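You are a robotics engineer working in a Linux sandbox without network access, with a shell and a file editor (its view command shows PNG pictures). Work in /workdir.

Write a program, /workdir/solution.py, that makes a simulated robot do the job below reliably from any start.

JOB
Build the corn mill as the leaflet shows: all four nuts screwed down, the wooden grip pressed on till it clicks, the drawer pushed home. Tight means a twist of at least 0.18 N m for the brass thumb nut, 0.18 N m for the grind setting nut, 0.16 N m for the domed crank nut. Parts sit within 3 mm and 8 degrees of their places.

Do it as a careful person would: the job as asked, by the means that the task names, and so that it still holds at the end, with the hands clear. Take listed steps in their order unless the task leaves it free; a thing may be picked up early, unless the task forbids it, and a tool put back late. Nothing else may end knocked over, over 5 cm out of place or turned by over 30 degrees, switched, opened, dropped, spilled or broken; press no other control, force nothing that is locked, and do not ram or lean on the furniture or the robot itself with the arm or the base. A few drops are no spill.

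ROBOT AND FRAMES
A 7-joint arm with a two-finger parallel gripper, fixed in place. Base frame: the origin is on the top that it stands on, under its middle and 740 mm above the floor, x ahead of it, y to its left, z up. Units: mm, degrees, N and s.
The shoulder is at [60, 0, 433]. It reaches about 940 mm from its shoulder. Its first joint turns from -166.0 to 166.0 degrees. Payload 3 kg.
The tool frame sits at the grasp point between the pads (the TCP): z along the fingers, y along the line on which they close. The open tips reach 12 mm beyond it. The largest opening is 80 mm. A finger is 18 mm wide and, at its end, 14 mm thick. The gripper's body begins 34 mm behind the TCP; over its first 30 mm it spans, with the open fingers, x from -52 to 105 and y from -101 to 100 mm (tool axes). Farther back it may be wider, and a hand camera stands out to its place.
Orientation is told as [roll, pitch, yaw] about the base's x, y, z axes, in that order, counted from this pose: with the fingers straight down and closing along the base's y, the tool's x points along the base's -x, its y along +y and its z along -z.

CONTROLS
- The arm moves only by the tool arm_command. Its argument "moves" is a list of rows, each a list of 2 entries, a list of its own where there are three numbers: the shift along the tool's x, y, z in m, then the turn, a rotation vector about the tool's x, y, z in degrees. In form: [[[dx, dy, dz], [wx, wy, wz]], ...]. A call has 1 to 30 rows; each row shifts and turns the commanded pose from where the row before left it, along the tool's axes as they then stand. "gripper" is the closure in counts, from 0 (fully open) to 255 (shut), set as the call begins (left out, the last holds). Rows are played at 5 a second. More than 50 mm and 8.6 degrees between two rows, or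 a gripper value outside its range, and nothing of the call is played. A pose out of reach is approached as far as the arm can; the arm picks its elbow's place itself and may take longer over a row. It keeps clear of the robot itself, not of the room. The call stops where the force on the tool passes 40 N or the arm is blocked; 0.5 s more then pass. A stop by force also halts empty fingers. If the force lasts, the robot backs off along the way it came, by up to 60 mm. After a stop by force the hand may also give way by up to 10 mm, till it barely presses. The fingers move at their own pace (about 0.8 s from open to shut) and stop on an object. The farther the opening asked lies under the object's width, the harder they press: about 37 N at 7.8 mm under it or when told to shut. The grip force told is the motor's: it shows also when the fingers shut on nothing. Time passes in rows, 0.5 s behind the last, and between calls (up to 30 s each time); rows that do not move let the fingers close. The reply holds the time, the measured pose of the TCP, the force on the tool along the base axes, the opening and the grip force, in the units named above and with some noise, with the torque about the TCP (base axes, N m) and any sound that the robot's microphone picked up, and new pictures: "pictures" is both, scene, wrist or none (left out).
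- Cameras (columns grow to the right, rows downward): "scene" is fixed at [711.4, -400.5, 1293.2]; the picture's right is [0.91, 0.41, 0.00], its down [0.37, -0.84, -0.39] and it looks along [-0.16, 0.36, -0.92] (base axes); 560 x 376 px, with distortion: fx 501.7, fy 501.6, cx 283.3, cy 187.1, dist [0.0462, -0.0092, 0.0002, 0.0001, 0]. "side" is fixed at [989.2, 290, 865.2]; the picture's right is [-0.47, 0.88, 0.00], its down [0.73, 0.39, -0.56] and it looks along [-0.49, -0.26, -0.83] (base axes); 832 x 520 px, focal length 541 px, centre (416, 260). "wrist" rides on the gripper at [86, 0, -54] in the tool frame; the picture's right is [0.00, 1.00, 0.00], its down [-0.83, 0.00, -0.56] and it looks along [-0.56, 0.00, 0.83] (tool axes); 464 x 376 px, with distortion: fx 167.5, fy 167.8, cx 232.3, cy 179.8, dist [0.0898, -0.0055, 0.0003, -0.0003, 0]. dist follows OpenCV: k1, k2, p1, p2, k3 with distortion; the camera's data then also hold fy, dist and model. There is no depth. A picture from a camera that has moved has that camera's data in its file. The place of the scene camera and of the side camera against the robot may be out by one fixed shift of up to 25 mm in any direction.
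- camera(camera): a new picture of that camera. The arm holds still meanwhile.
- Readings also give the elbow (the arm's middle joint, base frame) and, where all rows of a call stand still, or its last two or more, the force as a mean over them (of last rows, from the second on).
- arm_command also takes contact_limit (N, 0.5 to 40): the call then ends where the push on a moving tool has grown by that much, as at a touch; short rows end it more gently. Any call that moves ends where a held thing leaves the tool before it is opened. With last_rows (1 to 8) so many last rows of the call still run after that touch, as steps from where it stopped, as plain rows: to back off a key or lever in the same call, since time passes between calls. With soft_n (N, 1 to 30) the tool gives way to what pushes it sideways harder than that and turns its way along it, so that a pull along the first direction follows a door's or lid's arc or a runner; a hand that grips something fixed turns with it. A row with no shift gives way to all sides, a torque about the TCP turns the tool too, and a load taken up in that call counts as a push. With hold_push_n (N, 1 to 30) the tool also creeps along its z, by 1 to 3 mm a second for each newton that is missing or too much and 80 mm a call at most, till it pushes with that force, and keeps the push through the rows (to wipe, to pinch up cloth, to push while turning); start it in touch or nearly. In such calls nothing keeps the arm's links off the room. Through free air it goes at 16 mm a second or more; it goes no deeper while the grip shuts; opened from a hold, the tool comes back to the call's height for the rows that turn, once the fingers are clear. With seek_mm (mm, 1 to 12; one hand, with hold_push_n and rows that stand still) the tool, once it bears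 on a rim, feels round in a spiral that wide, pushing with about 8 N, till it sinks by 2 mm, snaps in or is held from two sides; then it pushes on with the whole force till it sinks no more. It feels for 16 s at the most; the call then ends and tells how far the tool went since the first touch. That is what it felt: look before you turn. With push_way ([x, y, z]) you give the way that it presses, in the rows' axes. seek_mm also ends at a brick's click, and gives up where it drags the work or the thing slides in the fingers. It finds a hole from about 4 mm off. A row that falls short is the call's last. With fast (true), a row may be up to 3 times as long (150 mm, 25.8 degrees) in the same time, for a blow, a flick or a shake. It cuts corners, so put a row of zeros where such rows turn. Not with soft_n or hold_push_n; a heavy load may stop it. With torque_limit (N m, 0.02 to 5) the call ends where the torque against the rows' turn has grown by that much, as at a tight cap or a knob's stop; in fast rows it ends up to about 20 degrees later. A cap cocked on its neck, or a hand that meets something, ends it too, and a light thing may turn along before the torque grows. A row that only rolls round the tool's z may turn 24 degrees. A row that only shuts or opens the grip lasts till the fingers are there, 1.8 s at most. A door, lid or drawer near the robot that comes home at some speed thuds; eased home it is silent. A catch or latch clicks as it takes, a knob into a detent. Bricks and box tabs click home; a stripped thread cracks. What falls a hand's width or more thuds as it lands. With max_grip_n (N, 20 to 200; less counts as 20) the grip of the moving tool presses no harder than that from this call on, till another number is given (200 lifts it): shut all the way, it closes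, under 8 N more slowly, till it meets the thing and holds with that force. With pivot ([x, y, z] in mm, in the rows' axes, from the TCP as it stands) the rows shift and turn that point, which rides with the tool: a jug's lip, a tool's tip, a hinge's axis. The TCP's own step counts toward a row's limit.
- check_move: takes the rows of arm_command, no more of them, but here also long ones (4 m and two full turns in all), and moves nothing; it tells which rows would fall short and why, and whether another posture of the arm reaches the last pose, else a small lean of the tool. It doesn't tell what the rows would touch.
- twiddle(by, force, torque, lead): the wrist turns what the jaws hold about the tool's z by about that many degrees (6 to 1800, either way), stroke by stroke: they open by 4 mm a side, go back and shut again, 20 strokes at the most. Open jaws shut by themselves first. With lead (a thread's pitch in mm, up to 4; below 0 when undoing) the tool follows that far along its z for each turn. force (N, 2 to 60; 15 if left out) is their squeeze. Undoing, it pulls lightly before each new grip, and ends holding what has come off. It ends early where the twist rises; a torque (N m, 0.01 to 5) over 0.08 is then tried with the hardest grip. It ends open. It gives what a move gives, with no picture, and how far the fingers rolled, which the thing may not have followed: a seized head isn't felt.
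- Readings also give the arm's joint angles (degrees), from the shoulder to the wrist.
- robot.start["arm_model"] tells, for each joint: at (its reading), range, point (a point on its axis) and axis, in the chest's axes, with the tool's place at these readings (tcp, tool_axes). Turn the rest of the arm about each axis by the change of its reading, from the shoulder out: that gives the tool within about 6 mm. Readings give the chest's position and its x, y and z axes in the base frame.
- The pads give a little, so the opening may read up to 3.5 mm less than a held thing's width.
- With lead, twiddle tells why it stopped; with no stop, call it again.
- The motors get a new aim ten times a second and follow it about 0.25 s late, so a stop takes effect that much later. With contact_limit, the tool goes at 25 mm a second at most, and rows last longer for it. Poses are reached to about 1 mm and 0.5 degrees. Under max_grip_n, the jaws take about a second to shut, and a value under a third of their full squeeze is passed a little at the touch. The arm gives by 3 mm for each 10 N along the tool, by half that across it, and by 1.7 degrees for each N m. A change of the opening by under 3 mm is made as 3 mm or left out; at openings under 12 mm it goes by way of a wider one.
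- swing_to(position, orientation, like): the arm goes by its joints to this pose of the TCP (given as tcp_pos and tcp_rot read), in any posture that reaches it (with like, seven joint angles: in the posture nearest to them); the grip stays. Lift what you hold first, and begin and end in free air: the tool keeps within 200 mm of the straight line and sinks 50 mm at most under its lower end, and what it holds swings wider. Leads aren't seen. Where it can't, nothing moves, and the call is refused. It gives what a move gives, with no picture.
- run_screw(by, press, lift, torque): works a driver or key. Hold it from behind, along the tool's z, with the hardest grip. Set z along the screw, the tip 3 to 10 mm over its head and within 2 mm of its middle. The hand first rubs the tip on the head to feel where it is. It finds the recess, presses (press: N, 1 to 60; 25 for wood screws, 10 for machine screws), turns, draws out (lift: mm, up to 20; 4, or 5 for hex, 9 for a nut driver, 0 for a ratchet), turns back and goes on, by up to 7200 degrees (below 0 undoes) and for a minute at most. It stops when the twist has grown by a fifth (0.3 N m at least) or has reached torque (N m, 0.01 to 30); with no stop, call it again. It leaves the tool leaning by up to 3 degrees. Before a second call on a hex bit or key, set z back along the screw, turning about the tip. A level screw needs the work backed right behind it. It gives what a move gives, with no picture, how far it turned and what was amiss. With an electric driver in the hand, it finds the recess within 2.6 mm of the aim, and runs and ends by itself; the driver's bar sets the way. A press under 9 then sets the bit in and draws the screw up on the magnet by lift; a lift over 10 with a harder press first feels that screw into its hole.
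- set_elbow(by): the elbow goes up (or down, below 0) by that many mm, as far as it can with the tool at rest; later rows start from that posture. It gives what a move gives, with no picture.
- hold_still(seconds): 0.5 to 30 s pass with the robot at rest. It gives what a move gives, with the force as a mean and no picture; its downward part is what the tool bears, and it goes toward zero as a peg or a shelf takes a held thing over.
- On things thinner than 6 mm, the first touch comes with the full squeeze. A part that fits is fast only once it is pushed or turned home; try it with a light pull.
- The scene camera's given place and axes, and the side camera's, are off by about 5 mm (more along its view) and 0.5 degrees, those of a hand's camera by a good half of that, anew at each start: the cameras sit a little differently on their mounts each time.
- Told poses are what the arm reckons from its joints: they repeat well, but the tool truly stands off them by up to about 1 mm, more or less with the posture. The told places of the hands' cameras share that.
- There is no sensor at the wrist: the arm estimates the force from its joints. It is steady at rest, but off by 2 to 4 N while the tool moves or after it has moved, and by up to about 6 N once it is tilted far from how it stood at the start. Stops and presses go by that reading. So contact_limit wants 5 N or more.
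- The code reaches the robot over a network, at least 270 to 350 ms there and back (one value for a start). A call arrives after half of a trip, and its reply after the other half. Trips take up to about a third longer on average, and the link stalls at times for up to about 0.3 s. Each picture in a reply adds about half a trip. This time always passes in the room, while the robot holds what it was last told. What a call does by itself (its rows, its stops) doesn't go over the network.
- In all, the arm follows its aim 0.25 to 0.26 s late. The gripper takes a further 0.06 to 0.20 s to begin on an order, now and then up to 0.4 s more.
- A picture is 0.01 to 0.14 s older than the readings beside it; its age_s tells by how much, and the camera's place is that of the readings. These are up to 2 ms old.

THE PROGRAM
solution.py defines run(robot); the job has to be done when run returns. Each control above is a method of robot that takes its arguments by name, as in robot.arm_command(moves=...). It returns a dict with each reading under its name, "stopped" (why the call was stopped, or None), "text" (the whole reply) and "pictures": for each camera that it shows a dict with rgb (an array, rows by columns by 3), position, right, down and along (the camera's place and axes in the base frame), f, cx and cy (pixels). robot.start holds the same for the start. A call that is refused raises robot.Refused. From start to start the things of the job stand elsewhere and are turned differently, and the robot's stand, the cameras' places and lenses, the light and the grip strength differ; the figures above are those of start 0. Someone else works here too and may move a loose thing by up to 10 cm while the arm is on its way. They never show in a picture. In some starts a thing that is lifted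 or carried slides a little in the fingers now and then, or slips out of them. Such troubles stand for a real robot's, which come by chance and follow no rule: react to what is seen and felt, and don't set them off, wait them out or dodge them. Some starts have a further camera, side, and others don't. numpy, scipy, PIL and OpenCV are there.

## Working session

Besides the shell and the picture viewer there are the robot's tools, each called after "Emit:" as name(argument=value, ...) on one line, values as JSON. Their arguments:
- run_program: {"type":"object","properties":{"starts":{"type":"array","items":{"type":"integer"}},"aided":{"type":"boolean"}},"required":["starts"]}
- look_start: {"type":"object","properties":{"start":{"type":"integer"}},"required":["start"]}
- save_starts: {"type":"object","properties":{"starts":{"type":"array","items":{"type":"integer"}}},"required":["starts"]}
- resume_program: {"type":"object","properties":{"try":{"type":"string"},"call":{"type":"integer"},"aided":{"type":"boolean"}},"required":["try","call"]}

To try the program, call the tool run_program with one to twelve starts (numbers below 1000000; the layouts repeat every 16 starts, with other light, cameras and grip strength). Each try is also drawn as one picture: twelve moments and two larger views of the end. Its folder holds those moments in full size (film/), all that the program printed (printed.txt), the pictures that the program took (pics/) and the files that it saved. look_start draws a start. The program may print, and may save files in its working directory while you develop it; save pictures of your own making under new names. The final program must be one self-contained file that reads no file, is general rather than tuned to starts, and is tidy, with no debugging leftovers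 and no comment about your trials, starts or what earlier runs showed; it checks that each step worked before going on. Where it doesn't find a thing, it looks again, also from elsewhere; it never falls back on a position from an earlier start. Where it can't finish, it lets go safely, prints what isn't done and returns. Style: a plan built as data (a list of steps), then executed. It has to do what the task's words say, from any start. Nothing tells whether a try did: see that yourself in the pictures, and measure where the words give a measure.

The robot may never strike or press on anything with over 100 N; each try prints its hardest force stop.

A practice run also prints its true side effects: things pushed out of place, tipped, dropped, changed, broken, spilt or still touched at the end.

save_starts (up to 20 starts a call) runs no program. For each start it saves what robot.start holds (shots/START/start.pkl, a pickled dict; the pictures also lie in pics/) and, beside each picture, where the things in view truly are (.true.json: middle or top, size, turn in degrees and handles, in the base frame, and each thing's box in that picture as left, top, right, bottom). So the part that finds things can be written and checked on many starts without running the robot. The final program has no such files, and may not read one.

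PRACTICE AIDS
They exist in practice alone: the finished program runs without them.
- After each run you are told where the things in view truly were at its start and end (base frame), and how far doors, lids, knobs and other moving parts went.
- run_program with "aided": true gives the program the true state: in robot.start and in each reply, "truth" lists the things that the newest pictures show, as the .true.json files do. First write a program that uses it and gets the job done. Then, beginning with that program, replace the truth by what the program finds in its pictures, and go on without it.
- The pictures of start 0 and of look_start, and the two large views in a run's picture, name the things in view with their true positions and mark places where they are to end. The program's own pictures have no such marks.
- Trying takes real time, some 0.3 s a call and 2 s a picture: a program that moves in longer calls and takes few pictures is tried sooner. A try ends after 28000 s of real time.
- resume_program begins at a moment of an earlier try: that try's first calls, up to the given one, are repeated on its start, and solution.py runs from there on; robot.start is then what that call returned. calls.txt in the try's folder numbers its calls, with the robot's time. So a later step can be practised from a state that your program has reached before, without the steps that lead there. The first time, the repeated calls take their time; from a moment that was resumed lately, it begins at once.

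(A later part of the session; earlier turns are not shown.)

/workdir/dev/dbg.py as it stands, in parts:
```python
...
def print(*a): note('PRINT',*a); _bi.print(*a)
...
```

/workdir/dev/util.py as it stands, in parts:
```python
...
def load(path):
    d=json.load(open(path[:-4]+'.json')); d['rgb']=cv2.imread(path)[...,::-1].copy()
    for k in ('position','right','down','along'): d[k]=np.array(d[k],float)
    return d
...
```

```bash
cd /workdir && cat src/d_fit.py src/d_gfind.py src/e_arm.py src/f_bench.py
```

```text
# ---------------------------------------------------------------- fitting outlines to pictures

def fit(views, shape, place, slack, reaches=(4, 3, 2, 2, 1.5, 1.5), others=(), mount=None):
    """Pulls the shape's outline onto the pictures' edges.

    slack gives, for the shape's three shifts and three turns, how far each may be off (0 holds it).
    With a mount, the hand camera's seat is fitted too. Returns the place, the share of the outline
    that lies on edges, and the mount."""
    slack = np.r_[slack, np.zeros(6) if mount is None else (4, 4, 4, 0.6, 0.6, 0.6)]
    free = np.flatnonzero(slack)
    nudges = [twist(np.eye(6)[index % 6] * 1e-3) for index in free]
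    start, moved, support = (place, mount), np.zeros(12), 0.0
    for reach in reaches:
        slopes, offsets, clarity = [], [], []
        for view in views:
            if mount is not None:
                view.correct(mount)
            _, points, pixels, normals = view.outline(shape, place, others)
            if len(points) < 8:
                continue
            seen = inverse(view.camera) @ place
            shifted = [seen @ nudge if index < 6 else inverse(nudge) @ seen for index, nudge in zip(free, nudges)]
            slopes.append(np.array([((view.pixels(apply(matrix, points)) - pixels) * normals).sum(axis=1) * 1e3
                                    for matrix in shifted]).T)
            offset, clear = view.find_edges(pixels, normals, reach)
            offsets.append(offset)
            clarity.append(clear)
        if not slopes:
            return place, 0.0, mount
        slopes, offsets, clarity = np.vstack(slopes), np.hstack(offsets), np.hstack(clarity)
        step, stiffness = np.zeros(len(free)), 1.0 / slack[free] ** 2
        for _ in range(5):
            weight = clarity / (1 + ((offsets - slopes @ step) / (0.35 * reach)) ** 2) ** 2
            step = np.linalg.solve(slopes.T @ (slopes * weight[:, None]) + np.diag(stiffness),
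                                   slopes.T @ (weight * offsets) - stiffness * moved[free])
        moved[free] += step
        place = start[0] @ twist(moved[:6])
        mount = None if mount is None else start[1] @ twist(moved[6:])
        support = float(np.mean(clarity * (np.abs(offsets - slopes @ step) < 0.8)))
    return place, support, mount


# ---------------------------------------------------------------- searching pictures for a part

def likeness(kind, tint):
    return 1 / (1 + (((tint - kind.tint) / kind.tint_spread) ** 2).sum(axis=-1) / 6) ** 2


def colour_match(views, kind, place):
    tints = []
    for view in views:
        pixels = view.project(apply(place, kind.probes))[None]
        seen = view.inside(pixels) & (view.sample(pixels, view.clear) > 0.9)
        if seen.mean() > 0.5:
            tints.append(np.median(view.sample(pixels, view.tint)[seen], axis=0))
    return float(likeness(kind, np.median(tints, axis=0))) if tints else 0.0


def upright_slack(kind, shift):
    return shift, shift, 0, 0, 0, 4 if kind.period else 0


class Search:
    """Looks for upright parts in a square of the table, in all the given views at once."""

    def __init__(self, views, middle, half, cell=2.0, others=()):
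        self.views, self.cell, self.others, self.layers = [view.mask(others) for view in views], cell, others, {}
        self.steps = cell * np.arange(fft.next_fast_len(int(2 * half / cell)))
        self.corner = np.array(middle[:2], float) - self.steps[-1] / 2
        x, y = np.meshgrid(*(2 * [np.linspace(-1, 1, len(self.steps))]))
        self.odds = np.clip(3.7 - 3 * np.hypot(x, y), 0, 1)

    def cell_of(self, points):
        return tuple(np.clip(np.round((points[..., :2] - self.corner) / self.cell).astype(int), 0, len(self.steps) - 1).T[::-1])

    def rule_out(self, shape, place):
        """Leaves the room that a known thing takes up out of the search."""
        taken = np.zeros(self.odds.shape, np.uint8)
        taken[self.cell_of(apply(place, shape.cloud))] = 1
        self.odds[cv2.dilate(taken, np.ones((2 * int(7 / self.cell) + 1,) * 2, np.uint8)) > 0] = 0

    def layer(self, height):
        """The views laid onto a level plane: the edges' doubled angles (as a spectrum), and the tints."""
        if height not in self.layers:
            x, y = np.meshgrid(self.corner[0] + self.steps, self.corner[1] + self.steps)
            grid = np.dstack([x, y, 0 * x + height])
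            edges, tints, weights = 0j * x, 0 * grid, 0 * x + 1e-9
            for view in self.views:
                local = apply(inverse(view.camera), grid)
                pixels = view.pixels(local)
                fineness = np.minimum(view.focal[0] / np.maximum(local[..., 2], 1), 1.0)
                steepness = np.clip((view.camera[2, 3] - height) / np.linalg.norm(local, axis=2), 0, 1)
                seen = view.inside(pixels) & (local[..., 2] > 30) & (view.sample(pixels, view.clear) > 0.9)
                weight = seen * (fineness * steepness) ** 2
                flat = view.sample(pixels, np.log(view.image + 25))
                slope = cv2.Sobel(flat, -1, 1, 0) + 1j * cv2.Sobel(flat, -1, 0, 1)
                edges += weight * (slope ** 2).sum(axis=2) / ((np.abs(slope) ** 2).sum(axis=2) + 0.36)
                tints += weight[..., None] * view.sample(pixels, view.tint)
                weights += weight
            self.layers[height] = fft.fft2(np.complex64(edges / (weights + 0.03))), tints / weights[..., None]
        return self.layers[height]

    def pattern(self, places, values):
        image = np.zeros((len(self.steps),) * 2, np.complex64)
        cells = places / self.cell
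        np.add.at(image, (np.round(cells.imag).astype(int), np.round(cells.real).astype(int)), values)
        return np.conj(fft.fft2(image))

    def guesses(self, kind, floor, count):
        """The places where the part's outline from above and its colour match best."""
        eye = np.array([0.0, 0.0, 2000.0])
        points, tangents = kind.shape.edges(eye)
        keep = (np.abs(tangents[:, 2]) < 0.5) & ~kind.shape.hides(points, eye)
        places, normals = points[keep, :2] @ (1, 1j), tangents[keep, :2] @ (1j, -1)
        levels = 8 * np.round((points[keep, 2] + floor) / 8)
        probes = np.array(kind.probes, float)
        colours = fft.fft2(np.float32(likeness(kind, self.layer(8 * np.round((probes[:, 2].mean() + floor) / 8))[1])))
        yaws = np.arange(0, kind.period or 1, np.degrees(2.5 * self.cell / np.abs(places).max()))
        scores = []
        for turn in np.exp(1j * np.radians(yaws)):
            spectrum = colours * self.pattern(probes[:, :2] @ (1, 1j) * turn, 0.4 / len(probes))
            for level in np.unique(levels):
                mine = levels == level
                spectrum += self.layer(level)[0] * self.pattern(places[mine] * turn,
                                                                (normals[mine] * turn) ** 2 / len(places))
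            scores.append(cv2.GaussianBlur(fft.ifft2(spectrum).real, (0, 0), 0.7) * self.odds)
        scores, apart = np.array(scores), int(12 / self.cell)
        for _ in range(count):
            index, row, column = np.unravel_index(scores.argmax(), scores.shape)
            yield pose(*self.corner + self.steps[[column, row]], floor, yaws[index])
            alike = np.abs(wrap(yaws - yaws[index], kind.period or 360)) < 40
            scores[alike, max(row - apart, 0):row + apart + 1, max(column - apart, 0):column + apart + 1] = -1

    def find(self, kind, floor=None, count=12):
        """(merit, place) pairs, the best first."""
        found = []
        for place in self.guesses(kind, kind.rests[0] if floor is None else floor, count):
            seeing = [view for view in self.views if colour_match([view], kind, place) > 0]
            views = sorted(seeing, key=lambda view: np.linalg.norm(view.camera[:3, 3] - place[:3, 3]))[:4]
            if views:
                scale = max(1.0, views[0].focal[0] / np.linalg.norm(views[0].camera[:3, 3] - place[:3, 3]))
                place, support, _ = fit(views, kind.shape, place, upright_slack(kind, 6),
                                        np.array([4, 3, 2, 1.5]) * scale, self.others)
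                merit = support * (0.3 + 0.7 * colour_match(views, kind, place))
                found.append((merit * self.odds[self.cell_of(place[:3, 3])], place))
        return sorted(found, key=lambda pair: -pair[0])


# ---------------------------------------------------------------- the arm

SHOULDER = np.array([60.0, 0.0])
CROSSING_HEIGHT = 260.0


class Trouble(Exception):
    """Something did not go as it should."""


def hand(point, yaw, pitch=0.0, roll=0.0):
    """The tool's pose with the fingers down. At yaw 0 they close along y and the camera looks towards +x."""
    return pose(*point, yaw, pitch, roll) @ DOWN


def raised(matrix, height):
    return pose(z=height) @ matrix


def backed(tool, way):
    return tool @ pose(z=-way)


def tilt(tool):
    return lean(tool @ DOWN)


def bearing(point):
    return np.degrees(np.arctan2(point[1] - SHOULDER[1], point[0] - SHOULDER[0]))


def to_polar(tool):
    """Distance and bearing from the shoulder, height, the wrist's turn, and the tilt as a rotation vector."""
    azimuth = bearing(tool[:3, 3])
    turn = Rotation.from_matrix((pose(yaw=-azimuth) @ tool @ DOWN)[:3, :3])
    _, _, z, w = turn.as_quat()
    spin = wrap(np.degrees(2 * np.arctan2(z, w)) - 60) + 60
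    leaning = (turn * Rotation.from_euler("z", -spin, degrees=True)).as_rotvec(degrees=True)
    return np.array([np.linalg.norm(tool[:2, 3] - SHOULDER), azimuth, tool[2, 3], spin, *leaning[:2]])


def from_polar(polar):
    distance, azimuth, height, spin, tilt_x, tilt_y = polar
    return pose(*SHOULDER, 0, azimuth) @ twist([distance, 0, height, tilt_x, tilt_y, 0]) @ pose(yaw=spin) @ DOWN


def strain(tool):
    """How awkward a pose is for the arm: by its tilt, the wrist's distance and the wrist's turn."""
    distance = np.linalg.norm(backed(tool, 210)[:2, 3] - SHOULDER)
    spin = abs(to_polar(tool)[3] - 45)
    return (tilt(tool) + 0.02 * abs(distance - 480) + max(abs(distance - 480) - 280, 0)
            + 0.03 * spin + max(spin - 140, 0))


def line_path(start, end, step=30.0, turn=7.0):
    """Poses along the straight line, one for each row."""
    rotation = untwist(inverse(start) @ end)[3:]
    shift = end[:3, 3] - start[:3, 3]
    count = int(np.ceil(max(np.linalg.norm(shift) / step, np.linalg.norm(rotation) / turn, 1e-6)))
    return [pose(*shift * share) @ start @ twist(np.r_[0, 0, 0, rotation * share])
            for share in np.arange(1, count + 1) / count]


def arc_path(start, end, step=42.0, turn=7.5):
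    """Poses on a way round the robot's foot, with the wrist turning the way that its joint allows."""
    a, b = to_polar(start), to_polar(end)
    change = b - a
    length = np.linalg.norm([change[0], np.radians(change[1]) * max(a[0], b[0]), change[2]])
    angle = np.linalg.norm([change[1] + change[3], *change[4:]]) + 0.3 * abs(change[1])
    count = int(np.ceil(max(length / step, angle / turn, 1e-6)))
    return [from_polar(a + change * share) for share in np.arange(1, count + 1) / count]


def above(tool):
    """The pose over the given one from which the hand can cross the table."""
    polar = to_polar(tool)
    polar[0], polar[2] = np.clip(polar[0], 330, 700), max(polar[2], CROSSING_HEIGHT)
    return from_polar(polar)


def route(start, end):
    return line_path(start, above(start)) + arc_path(above(start), above(end)) + line_path(above(end), end)


def rows_of(start, path):
    """The rows for a path, and the pose that they end at. The robot takes shifts in whole tenths of a mm."""
    rows = []
    for end in path:
        step = untwist(inverse(start) @ end)
        shift, turn = step[:3].round(1), step[3:].round(2)
        rows.append([(shift / 1000).tolist(), turn.tolist()])
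        start = start @ twist(np.r_[shift, turn])
    return rows, start


def nearest_on(path, tool):
    fine = [between for a, b in zip(path, path[1:]) for between in line_path(a, b, 0.1)]
    return min(fine, key=lambda between: np.linalg.norm(between[:3, 3] - tool[:3, 3]))


def closure(opening):
    return int(round(255 * (1 - opening / 80)))


class Arm:
    """Keeps track of the commanded pose (aim) and the measured one (tool)."""

    def __init__(self, robot):
        self.robot = robot
        self.read(robot.start)
        self.aim = self.tool

    def read(self, reply):
        self.reply = reply
        roll, pitch, yaw = reply["tcp_rot"]
        self.tool = hand(reply["tcp_pos"], yaw, pitch, roll)
        self.opening = reply["gripper_width"]
        self.force = np.array(reply["wrist_force"], float)

    def call(self, control, **arguments):
        """Runs a control that moves the arm in its own way."""
        self.read(getattr(self.robot, control)(**arguments))
        self.aim = self.tool
        return self.reply

    def follow(self, path, **options):
        """Plays the poses as rows; tells whether the arm got through them."""
        for first in range(0, len(path), 30):
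            piece = path[first:first + 30]
            start, (rows, self.aim) = self.aim, rows_of(self.aim, piece)
            self.read(self.robot.arm_command(moves=rows, **options))
            if self.reply["stopped"] or "out of reach" in self.reply["text"]:
                on_line = "on the row's line" in self.reply["text"]
                self.aim = nearest_on([start, *piece], self.tool) if on_line else self.tool
                return False
        if "hold_push_n" in options or "soft_n" in options:
            self.aim = self.tool
        return True

    def line(self, end, step=30.0, turn=7.0, rest=0, **options):
        return self.follow(line_path(self.aim, end, step, turn) + [end] * rest, **options)

    def move(self, path, **options):
        """Follows a path through free air and comes to rest at its end."""
        if not self.follow(path + path[-1:], **options):
            miss = untwist(inverse(self.tool) @ path[-1])
            if self.reply["stopped"] or np.linalg.norm(miss[:3]) > 10 or np.linalg.norm(miss[3:]) > 10:
                raise Trouble(f"the arm did not get there ({self.reply['stopped'] or 'out of reach'})")
        note("landed", (self.tool[:3, 3] - path[-1][:3, 3]).round(1), change(path[-1], self.tool)[3:])

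    def go(self, end, **options):
        self.move(line_path(self.aim, end), **options)

    def travel(self, end, **options):
        self.move(route(self.aim, end), **options)

    def reaches(self, path):
        rows, _ = rows_of(self.aim, path[::-len(path) // 30][::-1])
        try:
            return "every row is in reach" in self.robot.check_move(moves=rows)["text"]
        except self.robot.Refused:
            return False

    def jaws(self, opening):
        self.follow([self.aim], gripper=closure(opening))


# ---------------------------------------------------------------- what is known of the table

KIT = (HOPPER, DRAWER, CRANK, CONE, RING, GRIND_NUT, GRIP, THUMB_NUT, THUMB_NUT, SPRING, DOMED_NUT)


@dataclass(eq=False)
class Part:
    kind: Kind
    place: np.ndarray
    fitted: bool = False


def overlap(a, b):
    """Whether the two parts would take up the same room."""
    return any(one.kind.shape.way_out(apply(inverse(one.place) @ other.place, other.kind.probes), UP, 2.0) > 0
               for one, other in ((a, b), (b, a)))


def share_out(kinds, found):
    """Gives each of the kinds a spot of its own from the (merit, part) pairs, with the most merit in all."""
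    spots, table = [], {}
    for merit, part in sorted(found, key=lambda pair: -pair[0]):
        spot = next((spot for spot in spots if overlap(spot, part)), part)
        if spot is part:
            spots.append(part)
        table.setdefault((part.kind, spot), (merit, part))
    merits = np.reshape([table.get((kind, spot), [0])[0] for kind in kinds for spot in spots], (len(kinds), len(spots)))
    pairs = [(kinds[row], spots[column]) for row, column in zip(*linear_sum_assignment(merits, maximize=True))]
    return [table[pair] for pair in pairs if pair in table]


class Bench:
    """The mill, the leaflet and the parts, as the cameras have shown them."""

    def __init__(self, arm):
        self.arm, self.mount = arm, np.eye(4)
        self.mill, self.parts, self.mistaken, self.sweeps = None, [], [], 0

    def others(self, *but):
        return [(part.kind.shape, part.place) for part in self.parts if part not in but]

    def look(self):
        picture = self.arm.robot.camera(camera="wrist")["pictures"]["wrist"]
        return View(picture, self.arm.tool, self.arm.opening).correct(self.mount)

    def look_from(self, tool):
        self.arm.move(arc_path(self.arm.aim, tool), gripper=0)
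        return self.look()

    def find_mill(self):
        """Picks the mill out of the fixed cameras' pictures, and makes sure of it from above."""
        pictures = self.arm.robot.start["pictures"]
        guesses = [guess for name in ("scene", "side") if name in pictures
                   for guess in Search([View(pictures[name])], (350, -150), 750, 5.0).find(BODY, count=6)]
        for _, guess in sorted(guesses, key=lambda pair: -pair[0])[:6]:
            self.arm.travel(above(hand([*guess[:2, 3], 320], bearing(guess[:2, 3]))), gripper=0)
            found = Search([self.look()], guess[:2, 3], 250, 3.0).find(BODY, count=4)
            note("mill", [round(merit, 2) for merit, _ in found])
            if found and found[0][0] > 0.22:
                return found[0][1]
        raise Trouble("the mill's body is not to be seen")

    def survey(self):
        """Finds the mill, tunes the hand camera on it from four sides, and finds the rest."""
        guess = self.find_mill()
        outward = heading(guess) + 180 * (abs(wrap(heading(guess) - bearing(guess[:2, 3]))) > 90)
        views = [self.look_from(hand([*guess[:2, 3], 225], outward + turn)) for turn in (-90, 0, 85, 165)]
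        fits = [fit(views, BODY.shape, guess @ pose(yaw=turn), (5, 5, 0, 0, 0, 3),
                    (8, 8, 6, 6, 4, 4, 3, 2, 2, 1.5, 1.5), mount=np.eye(4)) for turn in (0, 180)]
        place, support, self.mount = max(fits, key=lambda result: result[1])
        note("calibration", show(place), [round(result[1], 2) for result in fits], untwist(self.mount).round(2))
        if support < 0.3:
            raise Trouble("the mill's body does not look as it should")
        self.mill = Part(BODY, place, fitted=True)
        self.parts = [self.mill]
        views = [view.correct(self.mount) for view in views]
        self.find_leaflet(views)
        self.take_stock(views + self.side_views())

    def side_views(self):
        """Pictures of the table on both sides of the mill, from other places each time."""
        x, turn = ((150, 0), (120, -40), (170, 20))[self.sweeps % 3]
        self.sweeps += 1
        sides = sorted(apply(self.mill.place, [[(x, -10, 230), (x, -110, 230)], [(-x, -110, 230), (-x, -10, 230)]]),
                       key=lambda points: np.linalg.norm(points[0, :2]))
        return [self.look_from(hand(point, bearing(point) + spin + turn))
                for points, spin in zip(sides, (180, 0)) for point in points]

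    def find_leaflet(self, views):
        for merit, place in Search(views, self.mill.place[:2, 3], 480, 5.0, self.others()).find(LEAFLET, count=8):
            if (inverse(place) @ self.mill.place)[1, 3] > 0:
                place = place @ pose(yaw=180)
            note("leaflet", round(merit, 2), show(inverse(self.mill.place) @ place))
            if merit > 0.3:
                self.parts.append(Part(LEAFLET, place))
                return

    def take_stock(self, views):
        """Looks in the views for the parts of the kit that are not accounted for."""
        missing = list(KIT)
        for part in self.parts:
            if part.kind in missing:
                missing.remove(part.kind)
        search = Search(views, self.mill.place[:2, 3], 500, 2.0, self.others())
        for least in (0.45, 0.36):
            for shape, place in self.others():
                search.rule_out(shape, place)
            found = [(merit, Part(kind, place)) for kind in dict.fromkeys(missing)
                     for merit, place in search.find(kind, count=4 if kind.period else 12)]
            for merit, part in share_out(missing, [pair for pair in found if self.is_new(pair[1])]):
                if merit > least:
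                    note("found", part.kind.name, round(merit, 2), versus(part))
                    missing.remove(part.kind)
                    self.parts.append(part)

    def is_new(self, part):
        return not any(overlap(part, other) for other in self.parts + [p for p in self.mistaken if p.kind is part.kind])

    def loose(self, kind):
        """A part of that kind that lies on the table, the one nearest to the mill."""
        for _ in range(3):
            parts = [part for part in self.parts if part.kind is kind and not part.fitted]
            if parts:
                return min(parts, key=lambda part: np.linalg.norm(part.place[:2, 3] - self.mill.place[:2, 3]))
            self.arm.go(above(self.arm.aim))
            self.take_stock(self.side_views())
        raise Trouble(f"the {kind.name} is not to be seen")

    def sight(self, part):
        """Measures a loose part from close by; one that is not where it was is forgotten."""
        others = self.others(part)
        view = self.look().mask(others)
        place, support, _ = fit([view], part.kind.shape, part.place, upright_slack(part.kind, 5),
                                (6, 4, 3, 2, 1.5, 1.5), others)
        merit = support * (0.3 + 0.7 * colour_match([view], part.kind, place))
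        note("sight", part.kind.name, round(support, 2), round(merit, 2), change(part.place, place), versus(Part(part.kind, place)))
        if merit < 0.25:
            self.parts.remove(part)
            raise Trouble(f"the {part.kind.name} is no longer where it was")
        part.place = place

    def sight_mill(self, view):
        """Follows the mill, with all that is on it, to where the view shows it."""
        place, support, _ = fit([view], BODY.shape, self.mill.place, (2, 2, 0, 0, 0, 1), others=self.others(self.mill))
        note("sight mill", round(support, 2), change(self.mill.place, place), versus(Part(BODY, place)))
        if support > 0.25:
            shift = place @ inverse(self.mill.place)
            for part in self.parts:
                if part.fitted:
                    part.place = shift @ part.place

    def cloud(self, near, *but):
        """Points on the things round a place."""
        points = np.vstack([apply(place, shape.cloud) for shape, place in self.others(*but)])
        return points[np.linalg.norm(points[:, :2] - near[:2], axis=1) < 300]
```

```bash
cd /workdir && cat src/g_hold.py src/h_steps.py dev/dbg.py dev/mk.py dev/off.py dev/lv.py dev/t7.py dev/x2.py dev/t5.py
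```

```text
# ---------------------------------------------------------------- ways to hold the parts

PITCHES = (0, 15, -15, 30, -30, 42, 52)


@dataclass(frozen=True, eq=False)
class Hold:
    tool: np.ndarray  # the tool's pose in the part's frame
    width: float  # what the jaws read when they hold it
    cant: float = 0.0  # how far the hand leans across a wall, which the part follows as the jaws shut

    @property
    def opening(self):
        return round(self.width + 13)

    def grasp(self, place):
        return place @ self.tool @ pose(roll=self.cant)


def holds_across(width, height, x=0.0, yaws=range(0, 360, 30)):
    """Holds that take a part between the jaws, with the finger tips just above its foot at the lowest."""
    def lowest(pitch):
        return 1.5 + 12.5 * np.cos(np.radians(pitch)) + 9.5 * np.sin(np.radians(abs(pitch)))
    return [Hold(hand((x, 0, max(height, lowest(pitch))), yaw, pitch), width) for yaw in yaws for pitch in PITCHES]


HOLDS = {
    DRAWER: [Hold(hand((side * 41.2, 20, 39), 90), 4.5, cant)
             for side in (-1, 1) for cant in (0, -8, 8, -14, 14, -20, 20, -28, 28)],
    SPRING: holds_across(17, 0),
    RING: holds_across(52, 24, yaws=range(30, 360, 60)),
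    CONE: holds_across(17, 52),
    HOPPER: [Hold(pose(yaw=turn) @ hand((44.6, 0, 43), yaw), 3.0) for turn in range(0, 360, 30) for yaw in (90, 270)],
    THUMB_NUT: holds_across(24.5, 16),
    GRIND_NUT: holds_across(40, 0),
    CRANK: holds_across(13.5, 0, 24, (0, 180)),
    DOMED_NUT: holds_across(23, 0),
    GRIP: holds_across(27.5, 28),
}


def way_out(tool, opening, points, direction):
    """How far the hand must go in that direction to be clear of the points."""
    points, direction = apply(inverse(tool), points), direction @ tool[:3, :3]
    return max(PALM.way_out(points, direction, 3.0), fingers(opening).way_out(points, direction, 1.0))


def can_enter(tool, opening, points):
    return apply(tool, PALM.corners)[:, 2].min() > BOARD + 6 and way_out(tool, opening, points, -tool[:3, 2]) == 0


# ---------------------------------------------------------------- handling parts

STAND_OFF = 70.0


class Job:
    """The robot at its work: takes parts, brings them to the mill and lets them go."""

    def __init__(self, robot):
        self.arm = Arm(robot)
        self.bench = Bench(self.arm)
        self.part = self.hold = self.held = None

    def on_mill(self, place):
        return self.bench.mill.place @ place

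    def placings(self, step, held, opening, points, falls):
        """The ways to set a held part on its seat, the easiest first, as (cost, seat, fall)."""
        options = []
        for turn in np.arange(0, 360, step.kind.period or 30):
            seat = step.seat @ pose(yaw=turn)
            tool = self.on_mill(seat) @ inverse(held)
            key = (tool.round(1) + 0.0).tobytes()
            if key not in falls:
                falls[key] = way_out(tool, opening, points, UP)
            if falls[key] <= step.fall:
                options.append((strain(tool) + step.fall_cost * falls[key], seat, falls[key]))
        return sorted(options, key=lambda option: option[0])

    def choose_hold(self, part, step):
        """The easiest hold with room for the hand, both where the part lies and where it goes."""
        round_part, round_seat = (self.bench.cloud(place[:3, 3], part) for place in (part.place, self.on_mill(step.seat)))
        options, falls = [], {}
        for hold in HOLDS[part.kind]:
            grasp = hold.grasp(part.place)
            if can_enter(grasp, hold.opening, round_part):
                placings = self.placings(step, inverse(hold.tool), hold.opening, round_seat, falls)
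                if placings:
                    options.append((strain(grasp) + placings[0][0], hold))
        for cost, hold in sorted(options, key=lambda option: option[0]):
            grasp = hold.grasp(part.place)
            if self.arm.reaches(route(self.arm.aim, backed(grasp, STAND_OFF)) + [backed(grasp, -4), raised(grasp, 18)]):
                note("hold", len(options), round(cost), to_polar(grasp).round(), hold.cant)
                return hold
        raise Trouble(f"the hand cannot get at the {part.kind.name}")

    def pick_up(self, step):
        arm, part = self.arm, self.bench.loose(step.kind)
        hold = self.choose_hold(part, step)
        arm.travel(backed(hold.grasp(part.place), STAND_OFF), gripper=0)
        self.bench.sight(part)
        grasp = hold.grasp(part.place)
        arm.go(backed(grasp, 45), gripper=closure(hold.opening))
        if not arm.line(grasp, 4, rest=1, contact_limit=8):
            raise Trouble(f"the fingers met something on the way to the {part.kind.name}")
        arm.jaws(0)
        if abs(arm.opening - hold.width) > 3:
            raise Trouble(f"the jaws did not get hold of the {part.kind.name}")
        self.part, self.hold = part, hold
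        self.held = inverse(arm.tool @ pose(roll=-hold.cant)) @ part.place
        self.held[1, 3] = inverse(hold.tool)[1, 3]
        note("held", change(inverse(hold.tool), self.held))
        probe(self, "closed")
        lifted = raised(arm.aim, 18)
        arm.move(line_path(arm.aim, lifted, 5) + line_path(lifted, backed(lifted, STAND_OFF - 18), 15))

    def sight_held(self):
        """Measures the mill, and how the part sits in the fingers."""
        part = self.part
        part.place = self.arm.tool @ self.held
        view = self.bench.look()
        self.bench.sight_mill(view)
        place, support, _ = fit([view], part.kind.shape, part.place, (2, 2, 2, 3, 3, 2 if part.kind.period else 0))
        note("in hand", round(support, 2), change(part.place, place), versus(part), versus(Part(part.kind, place)))
        if part.kind.period >= 180 and support > 0.3:
            self.held = inverse(self.arm.tool) @ place

    def bring(self, step):
        """Carries the held part to where it starts onto its seat; returns that seat and how far it will fall."""
        arm = self.arm
        points = self.bench.cloud(self.on_mill(step.seat)[:3, 3], self.part)
        for cost, seat, fall in self.placings(step, inverse(self.hold.tool), self.hold.opening, points, {}):
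            start, end = (self.on_mill(pose(*shift) @ seat) @ inverse(self.held) for shift in (step.start, (0, 0, fall)))
            if arm.reaches(route(arm.aim, start) + [end]):
                note("bring", round(cost), round(fall, 1), to_polar(end).round())
                arm.travel(start)
                self.sight_held()
                return seat, fall
        raise Trouble(f"the arm cannot bring the {step.kind.name} to its place")

    def held_place(self):
        """Where the held part is, in the mill's frame."""
        return inverse(self.bench.mill.place) @ self.arm.tool @ self.held

    def lower(self, seat, fall):
        """Slides the held part down over its pin, feeling for the way where it bears."""
        arm, goal = self.arm, seat[2, 3] + fall
        for _ in range(4):
            arm.line(raised(arm.aim, goal - self.held_place()[2, 3]), 2, contact_limit=6)
            note("lower", change(seat, self.held_place()))
            if self.held_place()[2, 3] < goal + 2:
                return
            arm.follow([arm.aim] * 3, hold_push_n=7, seek_mm=3, push_way=(-UP @ arm.aim[:3, :3]).tolist())
            note("seek", change(seat, self.held_place()))
            if self.held_place()[2, 3] < goal + 2:
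                return
        raise Trouble(f"the {self.part.kind.name} does not go down")

    def let_go(self, seat):
        self.arm.jaws(self.hold.opening)
        self.part.place, self.part.fitted = self.on_mill(seat), True
        part, self.part = self.part, None
        self.arm.go(backed(self.arm.aim, 50))
        return part

    def check_seat(self, part, seat):
        self.arm.follow([self.arm.aim] * 2, gripper=0)
        view = self.bench.look()
        self.bench.sight_mill(view)
        place, support, _ = fit([view], part.kind.shape, self.on_mill(seat), (1, 1, 4, 2, 2, 2 if part.kind.period else 0),
                                others=self.bench.others(part))
        note("seat", part.kind.name, round(support, 2), change(self.on_mill(seat), place), versus(Part(part.kind, self.on_mill(seat))))
        part.place = self.on_mill(seat)

    def fitted_at(self, step):
        parts = [part for part in self.bench.parts if part.kind is step.kind and part.fitted]
        return min(parts, key=lambda part: np.linalg.norm(part.place[:3, 3] - self.on_mill(step.seat)[:3, 3]))


# ---------------------------------------------------------------- the steps

def survey(job, step):
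    job.bench.survey()


def put_on(job, step):
    job.pick_up(step)
    seat, fall = job.bring(step)
    job.arm.go(job.on_mill(pose(*step.start) @ seat) @ inverse(job.held))
    job.lower(seat, fall)
    job.check_seat(job.let_go(seat), seat)


def slide_in(job, step):
    """Sets the drawer's back end down on the mill's foot, and slides it in till the foot carries it."""
    arm = job.arm

    def tool_for(y, z, dip=0.0):
        return job.on_mill(pose(0, y, z, roll=-dip)) @ inverse(job.held)

    job.pick_up(step)
    job.bring(step)
    arm.go(tool_for(-192, 22))
    job.sight_held()
    arm.move(line_path(arm.aim, tool_for(-190, 14.5, 1.7), 3))
    way = line_path(arm.aim, tool_for(-160, 14.5, 1.5), 2) + line_path(tool_for(-160, 14.5, 1.5), tool_for(-115, 13), 3)
    arm.follow(way, contact_limit=10)
    note("slid", show(job.held_place()))
    if job.held_place()[1, 3] < -126:
        raise Trouble("the drawer does not go in")
    job.let_go(pose(0, job.held_place()[1, 3], step.seat[2, 3]))


def push_home(job, step):
    """Pushes on the drawer's front, with a finger on each side of its knob."""
    arm, part = job.arm, job.fitted_at(step)

    def tool_at(y, z=54):
        return job.on_mill(hand((0, y, z), 90, -10))

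    arm.travel(tool_at(-160, 110), gripper=closure(40))
    arm.go(tool_at(-160))
    arm.line(tool_at(-78), 3, contact_limit=9)
    note("pushed", untwist(inverse(job.bench.mill.place) @ arm.tool).round(1))
    arm.move(line_path(arm.aim, tool_at(-115)) + line_path(tool_at(-115), tool_at(-130, 110)))
    job.check_seat(part, step.seat)


def widest_swing(job, part, point, opening):
    """The yaw from which the hand can turn a nut farthest without meeting anything, and how far that is."""
    points, yaws, best, sweep = job.bench.cloud(point, part), bearing(point) + np.arange(-95, 216, 5), (0, 0), -5
    for yaw in yaws:
        sweep = sweep + 5 if can_enter(hand(point, yaw), opening, points) else -5
        best = max(best, (min(sweep, 180), -abs(yaw - yaws[-15]), yaw))
    return best[-1], best[0]


def screw_down(job, step):
    arm, part = job.arm, job.fitted_at(step)
    opening, point = HOLDS[step.kind][0].opening, (0, 0, 15)
    yaw, sweep = widest_swing(job, part, apply(job.on_mill(step.seat), point), opening)
    note("swing", round(yaw - heading(job.bench.mill.place)) % 360, sweep)
    arm.travel(backed(hand(apply(job.on_mill(step.seat), point), yaw), 50), gripper=closure(opening))
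    job.bench.sight_mill(job.bench.look())
    start = hand(apply(job.on_mill(step.seat), point), yaw)
    if not arm.line(start, 4, contact_limit=8):
        raise Trouble(f"the fingers met something on the way to the {part.kind.name}")
    for count in range(int(step.turns * 360 / sweep)):
        reply = arm.call("twiddle", by=sweep, lead=step.lead, torque=step.torque)
        if "rose to the torque" in str(reply["stopped"]):
            break
        arm.follow(line_path(arm.aim, start, 30, 8))
        probe(job, count)
    else:
        arm.go(backed(arm.aim, 50))
        raise Trouble(f"the {part.kind.name} does not get tight")
    note("tight after", count)
    arm.go(backed(arm.aim, 50))
    job.check_seat(part, step.seat)


def press_on(job, step):
    arm, part = job.arm, job.fitted_at(step)
    top = job.on_mill(hand(apply(step.seat, (0, 0, 38.5 + 12)), 90))
    arm.travel(backed(top, 25), gripper=255)
    arm.line(backed(top, -3), 1, contact_limit=28)
    note("pressed", change(top, arm.tool))
    arm.go(backed(arm.aim, 40))
    job.check_seat(part, step.seat)


@dataclass(frozen=True, eq=False)
class Step:
    name: str
    action: Callable
    kind: Kind = None
    seat: np.ndarray = None  # where the part is to be after the step, in the mill's frame
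    start: tuple = None  # from where it is brought there, counted from the seat
    fall: float = 0.0  # how far it may slide down by itself where the hand cannot follow
    fall_cost: float = 0.1
    lead: float = 1.0
    turns: float = 0.0
    torque: float = 0.0


PLAN = [
    Step("find the mill and its parts", survey),
    Step("slide the drawer in", slide_in, DRAWER, pose(0, -115, 12), (0, -100, 50)),
    Step("push the drawer home", push_home, DRAWER, pose(0, -65.3, 12)),
    Step("put the spring on the spindle", put_on, SPRING, pose(z=80), (0, 0, 120), fall=75),
    Step("put the ring burr in its socket", put_on, RING, pose(z=80), (0, 0, 120), fall=60, fall_cost=2.0),
    Step("put the cone burr on the spindle", put_on, CONE, pose(z=96), (0, 0, 104), fall=20),
    Step("put the hopper on its studs", put_on, HOPPER, pose(z=104), (0, 0, 96), fall=17),
    Step("set the first thumb nut on its stud", put_on, THUMB_NUT, pose(STUD_X, 0, 115), (0, 0, 45)),
    Step("screw the first thumb nut down", screw_down, THUMB_NUT, pose(STUD_X, 0, 109), turns=8, torque=0.24),
    Step("set the second thumb nut on its stud", put_on, THUMB_NUT, pose(-STUD_X, 0, 115), (0, 0, 45)),
    Step("screw the second thumb nut down", screw_down, THUMB_NUT, pose(-STUD_X, 0, 109), turns=8, torque=0.24),
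    Step("set the grind nut on the spindle", put_on, GRIND_NUT, pose(z=158), (0, 0, 42)),
    Step("screw the grind nut down", screw_down, GRIND_NUT, pose(z=150), turns=12, torque=0.24),
    Step("put the crank on the square", put_on, CRANK, pose(z=167, yaw=90), (0, 0, 33)),
    Step("set the domed nut on the spindle", put_on, DOMED_NUT, pose(z=186), (0, 0, 14)),
    Step("screw the domed nut down", screw_down, DOMED_NUT, pose(z=178.5), turns=12, torque=0.22),
    Step("set the grip on the crank's pin", put_on, GRIP, pose(0, CRANK_LENGTH, 182), (0, 0, 20)),
    Step("press the grip on", press_on, GRIP, pose(0, CRANK_LENGTH, 177)),
]


def run(robot):
    job = Job(robot)
    for step in PLAN:
        begin(job, step)
        step.action(job, step)
    job.arm.go(above(raised(job.arm.aim, 50)))


# ---- dev only
import pickle as _pk, builtins as _bi, time as _time, traceback as _tb, base64 as _b64
_LOG=[]; _SPY=[None]
def note(*a):
    _LOG.append(' '.join(str(x.tolist() if isinstance(x,np.ndarray) else x) for x in a).replace(', ',','))
def print(*a): note('PRINT',*a); _bi.print(*a)
class Spy:
    def __init__(s,robot):
        s.r=robot; s.start=robot.start; s.Refused=robot.Refused; s.log=[]; s.n=0; s.tag=''; s.truth=[]; s.last=robot.start; s.see(robot.start); s.states={}; s.log.append(('start',robot.start))
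    def see(s,rep):
        for t in rep.get('truth') or []:
            old=[o for o in s.truth if o['name']==t['name']]
            if 'thumb' in t['name']:
                old=sorted(old,key=lambda o:np.linalg.norm(np.subtract(o['centre'],t['centre'])))
                old=old[:1] if old and np.linalg.norm(np.subtract(old[0]['centre'],t['centre']))<12 else []
            s.truth=[o for o in s.truth if not any(o is x for x in old)]+[dict(t,n=s.n)]
    def __getattr__(s,name):
        def f(**k):
            try: rep=getattr(s.r,name)(**k)
            except s.Refused as e: s.n+=1; note(f'#{s.n} {name} REFUSED',str(e)[:200]); s.log.append((s.tag,{})); raise
            s.n+=1; s.see(rep)
            opts=' '.join(f'{a}={np.round(b,2).tolist() if isinstance(b,list) else b}' for a,b in k.items() if a!='moves')
            if 'tcp_pos' in rep:
                s.last=rep
                note(f"#{s.n} {name[:3]}{len(k.get('moves',[]))} {opts} t{rep['time_s']:.0f} p{rep['tcp_pos']} r{rep['tcp_rot']} F{rep['wrist_force']} M{rep['moment'][2]} w{rep['gripper_width']} g{rep['grasp_force']} j7 {rep['joint angles'][6]:.0f} ez{rep['elbow'][2]:.0f}")
            else: note(f"#{s.n} {name} {opts}")
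            known=('time_s','tcp_pos','tcp_rot','wrist_force','moment','gripper_width','grasp_force','joint','elbow','chest','stops so','taken','mean force')
            for l in rep['text'].split('\n'):
                if l and not l.startswith(known): note('     >',l[:200])
            s.log.append((s.tag,rep)); return rep
        return f
    def save(s): _pk.dump(s.log,open('log.pkl','wb')); _pk.dump(s.states,open('states.pkl','wb')); open('log.txt','w').write('\n'.join(_LOG)+'\n')
def show(T): return f"{T[:3,3].round(1).tolist()} yaw {heading(T):.1f} lean {lean(T):.1f}"
def change(A,B): return untwist(inverse(A)@B).round(1).tolist()
TRUE={'body':('corn mill body',(0,5)),'drawer':('meal drawer',(0,-44.5)),'spring':('burr spring',(0,0)),'ring burr':('ring burr',(0,0)),'cone burr':('cone burr',(0,0)),'hopper':('mill hopper',(0,0)),'thumb nut':('brass thumb nut',(0,0)),'grind nut':('grind setting nut',(0,0)),'crank':('mill crank',(-51.3,0)),'domed nut':('domed crank nut',(0,0)),'wooden grip':('wooden crank grip',(0,0))}
def versus(part):
    s=_SPY[0]; n,off=TRUE[part.kind.name]
    T=[(pose(*t['centre'][:2],t['foot_top_z'][0],t['yaw'])@pose(*off),t) for t in (s.truth if s else []) if t['name']==n]
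    if not T: return 'at '+show(part.place)
    P,t=min(T,key=lambda p:np.linalg.norm(p[0][:3,3]-part.place[:3,3])); d=P[:3,3]-part.place[:3,3]
    return f"TRUE{'' if t['n']==s.n else '(old)'}{d.round(1).tolist()}" + (f" y{wrap(heading(P)-heading(part.place),part.kind.period):.0f}" if part.kind.period else '') + (f" tilt{t['tilt']}" if t['tilt'] else '')
def probe(job,what):
    if what=='closed' or what%4==3:
        job.bench.look()
        if what!='closed': note('turning',what,[(t['name'][:5],t['foot_top_z'],t['yaw']) for t in _SPY[0].truth if 'nut' in t['name'] and t['foot_top_z'][0]>90])
def _state(job):
    b=job.bench; return dict(mount=b.mount,parts=[(p.kind.name,p.place,p.fitted) for p in b.parts])
def begin(job,step):
    s=_SPY[0]; s.tag=step.name; i=_FULL.index(step); s.states[i]=(s.n,_state(job)); note(f'== {i} {step.name} cpu{_time.process_time():.0f}')
    if job.bench.mill is None and RESUME:
        st=_pk.loads(_b64.b64decode(RESUME)); b=job.bench; b.mount=np.array(st['mount']); K={k.name:k for k in (*KIT,BODY,LEAFLET)}
        b.parts=[Part(K[n],np.array(p),f) for n,p,f in st['parts']]; b.mill=b.parts[0]
_run=run; _FULL=list(PLAN); RESUME=None; STEPS=None
def run(robot):
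    s=_SPY[0]=Spy(robot)
    if STEPS is not None: PLAN[:]=[_FULL[i] for i in STEPS]
    try: _run(s)
    except Exception as e:
        note(_tb.format_exc()); _bi.print('!',s.tag,repr(e)[:150])
        try: s.camera(camera='wrist')
        except Exception: pass
    finally: s.save()
# mk.py [steps=0,1,2] [resume=RUN:STEP] [extra=file] | final
import sys,glob,re,pickle,base64,subprocess
a=dict((x.split('=',1)+[''])[:2] for x in sys.argv[1:])
s=''.join(open(f).read() for f in sorted(glob.glob('/workdir/src/*.py')))
if 'final' in a:
    s=re.sub(r'(?m)^\s*?(note|probe|begin)\(.*\n','',s) if False else ''.join(l for l in s.splitlines(True) if not re.match(r'\s*(note|probe|begin)\(',l))
else:
    s+=open('/workdir/dev/dbg.py').read()
    if 'steps' in a: s+=f"STEPS={list(eval(a['steps']))}\n"
    if 'resume' in a:
        run,i=a['resume'].split(':'); n,st=pickle.load(open(f'/workdir/runs/{run}/states.pkl','rb'))[int(i)]
        st=dict(mount=st['mount'].tolist(),parts=[(p[0],p[1].tolist(),*p[2:]) for p in st['parts']])
        s+=f"RESUME={base64.b64encode(pickle.dumps(st))!r}\n"; print('resume at call',n,'(+ replayed calls)')
    if 'extra' in a: s+=open('/workdir/dev/'+a['extra']).read()
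open('/workdir/solution.py','w').write(s); exec(s,{'__name__':'x'} if False else sys.modules['__main__'].__dict__); print(len(s.splitlines()),'lines'); subprocess.run('date')
import sys,glob,time,json,pickle; sys.path.insert(0,'/workdir/dev')
import cv2,numpy as np
exec(''.join(open(f).read() for f in sorted(glob.glob('/workdir/src/*.py')))+open('/workdir/dev/dbg.py').read())
import builtins; print=builtins.print
from util import stack,overlay
def toolpose(rep): r,p,y=rep['tcp_rot']; return hand(rep['tcp_pos'],y,p,r)
def views_of(run):
    L=pickle.load(open(f'/workdir/runs/{run}/log.pkl','rb')); out=[]; last=None
    for i,(t,r) in enumerate(L):
        if 'tcp_pos' in r: last=r
        if r.get('pictures') and 'wrist' in r['pictures'] and last and t!='start': v=View(r['pictures']['wrist'],toolpose(last),last['gripper_width']); v.tag=t; v.i=i; v.truth=r.get('truth'); out.append(v)
    return out
def states_of(run): return pickle.load(open(f'/workdir/runs/{run}/states.pkl','rb'))
def true_things(s):
    T={}
    for f in glob.glob(f'/workdir/shots/{s}/pics/*.true.json'):
        for t in json.load(open(f))['things']: T[(t['name'],tuple(t['centre']))]=dict(t,n=0)
    return list(T.values())
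KINDS={k.name:k for k in (*KIT,BODY,LEAFLET)}
STARTS=[0,1,2,3,5,7,9,10,11,12,14,15]
def flush():
    print('\n'.join(_LOG)); _LOG.clear()
# lv.py run:calls[,calls] ...  [box=x0,y0,x1,y1] [sc=1] [cols=4]  -> t.png ; calls may be 'all' or a tag prefix
exec(open('/workdir/dev/off.py').read())
o=dict(x.split('=') for x in sys.argv[1:] if '=' in x); box=list(map(int,o.get('box','0,0,464,376').split(','))); sc=float(o.get('sc',1)); cols=int(o.get('cols',4)); ims=[]
for a in sys.argv[1:]:
    if '=' in a: continue
    run,sel=a.split(':'); sel=sel.split(','); V=views_of(run)
    for v in V:
        if 'all' in sel or str(v.i) in sel or any(t in v.tag for t in sel if not t.lstrip('-').isdigit()) or any(t.startswith('-') and v is V[int(t)] for t in sel):
            c=cv2.resize(v.rgb[box[1]:box[3],box[0]:box[2],::-1][::-1,::-1],None,fx=sc,fy=sc,interpolation=cv2.INTER_CUBIC); c=(255*(c/255.)**.75).astype(np.uint8).copy()
            cv2.putText(c,f'{run[4:]} #{v.i}',(4,14),0,.5,(255,255,0),1); ims.append(c)
cv2.imwrite('/workdir/dev/t.png',stack([stack(ims[i:i+cols]) for i in range(0,len(ims),cols)],0))
exec(open('/workdir/dev/off.py').read())
class S: n=0
for run in sys.argv[1:]:
    s=int(run.split('start')[1])%16; _SPY[0]=S(); S.truth=true_things(s); b=Bench(None)
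    if run.startswith('010'):
        B,b.mount=pickle.load(open('cal010.pkl','rb'))[s]; V=[v.correct(b.mount) for v in views_of(run) if v.tag in('far','cal','near')]
    else:
        st=states_of(run)[1][1]; B,b.mount=st['parts'][0][1],st['mount']; V=[v.correct(b.mount) for v in views_of(run) if v.tag.startswith('find')][1:]
    b.mill=Part(BODY,B,True); b.parts=[b.mill]; b.find_leaflet(V); _LOG.clear(); t=time.time()
    b.take_stock(V); print(run,len(_LOG),f'{time.time()-t:.0f}s',[l[6:] for l in _LOG if float(l.split(' TRUE')[0].split()[-1])<.5 or np.abs(eval(l.split('TRUE')[1].split()[0])).max()>2.5],flush=True)
def xr(job, step):
    arm=job.arm; R=arm.robot
    def t(name,row,n=30,**k):
        a=arm.tool; arm.read(R.arm_command(moves=[row]*n,**k)); note('X',name,(np.r_[np.array(row[0])*1000,row[1]]*n).round(2),untwist(inverse(a)@arm.tool).round(2))
    t('warm',[[.001,.001,0],[0,0,0]],5)
    t('a',[[.000349,.000351,0],[0,0,0]]); t('b',[[.000351,.000349,0],[0,0,0]])
    t('c',[[0,0,0],[.149,.151,.149]]); t('d',[[0,0,0],[-.151,-.149,-.151]])
    arm.aim=arm.tool
    T=hand((574,-213,330),94,42); arm.travel(T); note('X',change(T,arm.tool))
    for k in ({},{'contact_limit':6},{}):
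        for dz in (-50,-50,50,50):
            arm.line(raised(arm.aim,dz),2,**k); note('X',k,dz,(arm.tool[:3,3]-arm.aim[:3,3]).round(1),change(arm.aim,arm.tool)[3:])
        arm.follow([arm.aim]*5); note('X rest',(arm.tool[:3,3]-arm.aim[:3,3]).round(1))
_FULL[0]=PLAN[0]=Step('xr',xr)
exec(open('/workdir/dev/off.py').read())
cal=pickle.load(open('cal010.pkl','rb'))
class R:
    class Refused(Exception): pass
    def __init__(s,st): s.start=st
    def check_move(s,moves): return {'text':'every row is in reach'}
class S: n=0
for s in map(int,sys.argv[1:]):
    _SPY[0]=S(); S.truth=true_things(s)
    job=Job(R(pickle.load(open(f'/workdir/shots/{s}/start.pkl','rb')))); b=job.bench
    B,b.mount=cal[s]; V=[v.correct(b.mount) for v in views_of(f'010_start{s}') if v.tag in('far','cal','near')]
    b.mill=Part(BODY,B,True); b.parts=[b.mill]; t=time.time(); b.find_leaflet(V); b.take_stock(V); note('time',round(time.time()-t))
    for step in PLAN:
        if step.start:
            t=time.time()
            try:
                p=b.loose(step.kind); h=job.choose_hold(p,step); o=job.placings(step,inverse(h.tool),h.opening,b.cloud(B[:3,3],p),{})
                _LOG[-1]+=f' {step.kind.name} -> fall {o[0][2]:.1f} {to_polar(B@o[0][1]@h.tool).round().tolist()} {time.time()-t:.1f}s'
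                p.place=B@o[0][1]; p.fitted=True
            except Exception as e: note('FAIL',step.name,repr(e))
    flush()
```

View /workdir/start0/pics/000_side.png

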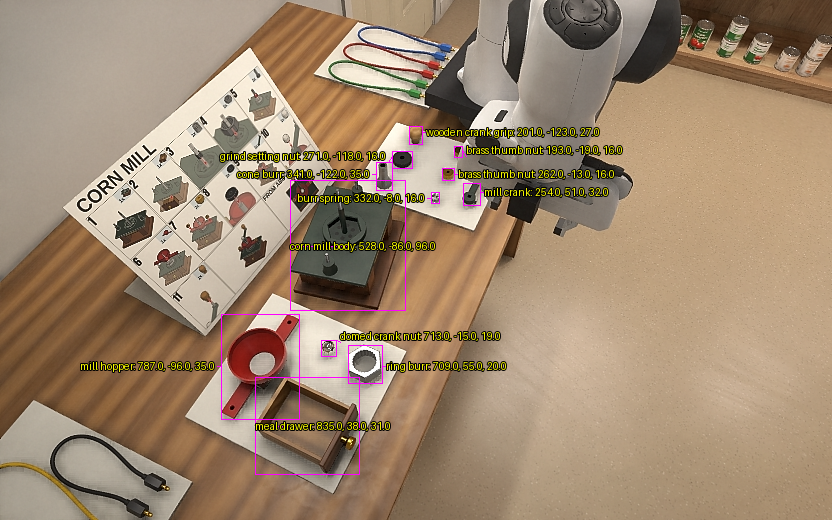

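```bash
cd /workdir && tail -5 runs/013_start15/log.txt && python3 -c "
import pickle
s=pickle.load(open('runs/013_start15/states.pkl','rb'))
for k,v in s.items(): print(k,v[0],[(p[0],p[2]) for p in v[1]['parts']] if k==max(s) else '')
" && tail -3 runs/013_start15/calls.txt; ls runs/013_start15
```

```text
#113 arm2 gripper=0 t261 p[534.1,-193.8,209.5] r[-0.3,0.3,66.1] F[0.9,-1.2,0.4] M-0.24 w79.6 g0.1 j7 -52 ez662
#114 camera camera=wrist
sight mill 0.5 [0.9,0.5,0.0,0.0,0.0,-0.1] TRUE[1.1,-0.2,0.0] y0
seat hopper 0.66 [-0.7,-0.1,0.1,0.0,-0.1,-0.1] TRUE[0.7,0.8,0.0] y0
#115 arm3  t263 p[534.5,-193.7,259.7] r[-0.3,0.3,66.1] F[0.9,-1.3,-0.4] M-0.18 w79.6 g0.0 j7 -56 ez683
0 0 
1 18 
2 35 
3 41 
4 58 
5 77 
6 96 [('body', True), ('leaflet', False), ('cone burr', True), ('spring', True), ('drawer', True), ('thumb nut', False), ('hopper', False), ('thumb nut', False), ('crank', False), ('ring burr', True), ('domed nut', False), ('grind nut', False)]
113 260.6 s arm_command
114 260.9 s camera
115 262.6 s arm_command
calls.txt
film
film.png
log.pkl
log.txt
pics
printed.txt
solution.py
states.pkl
```

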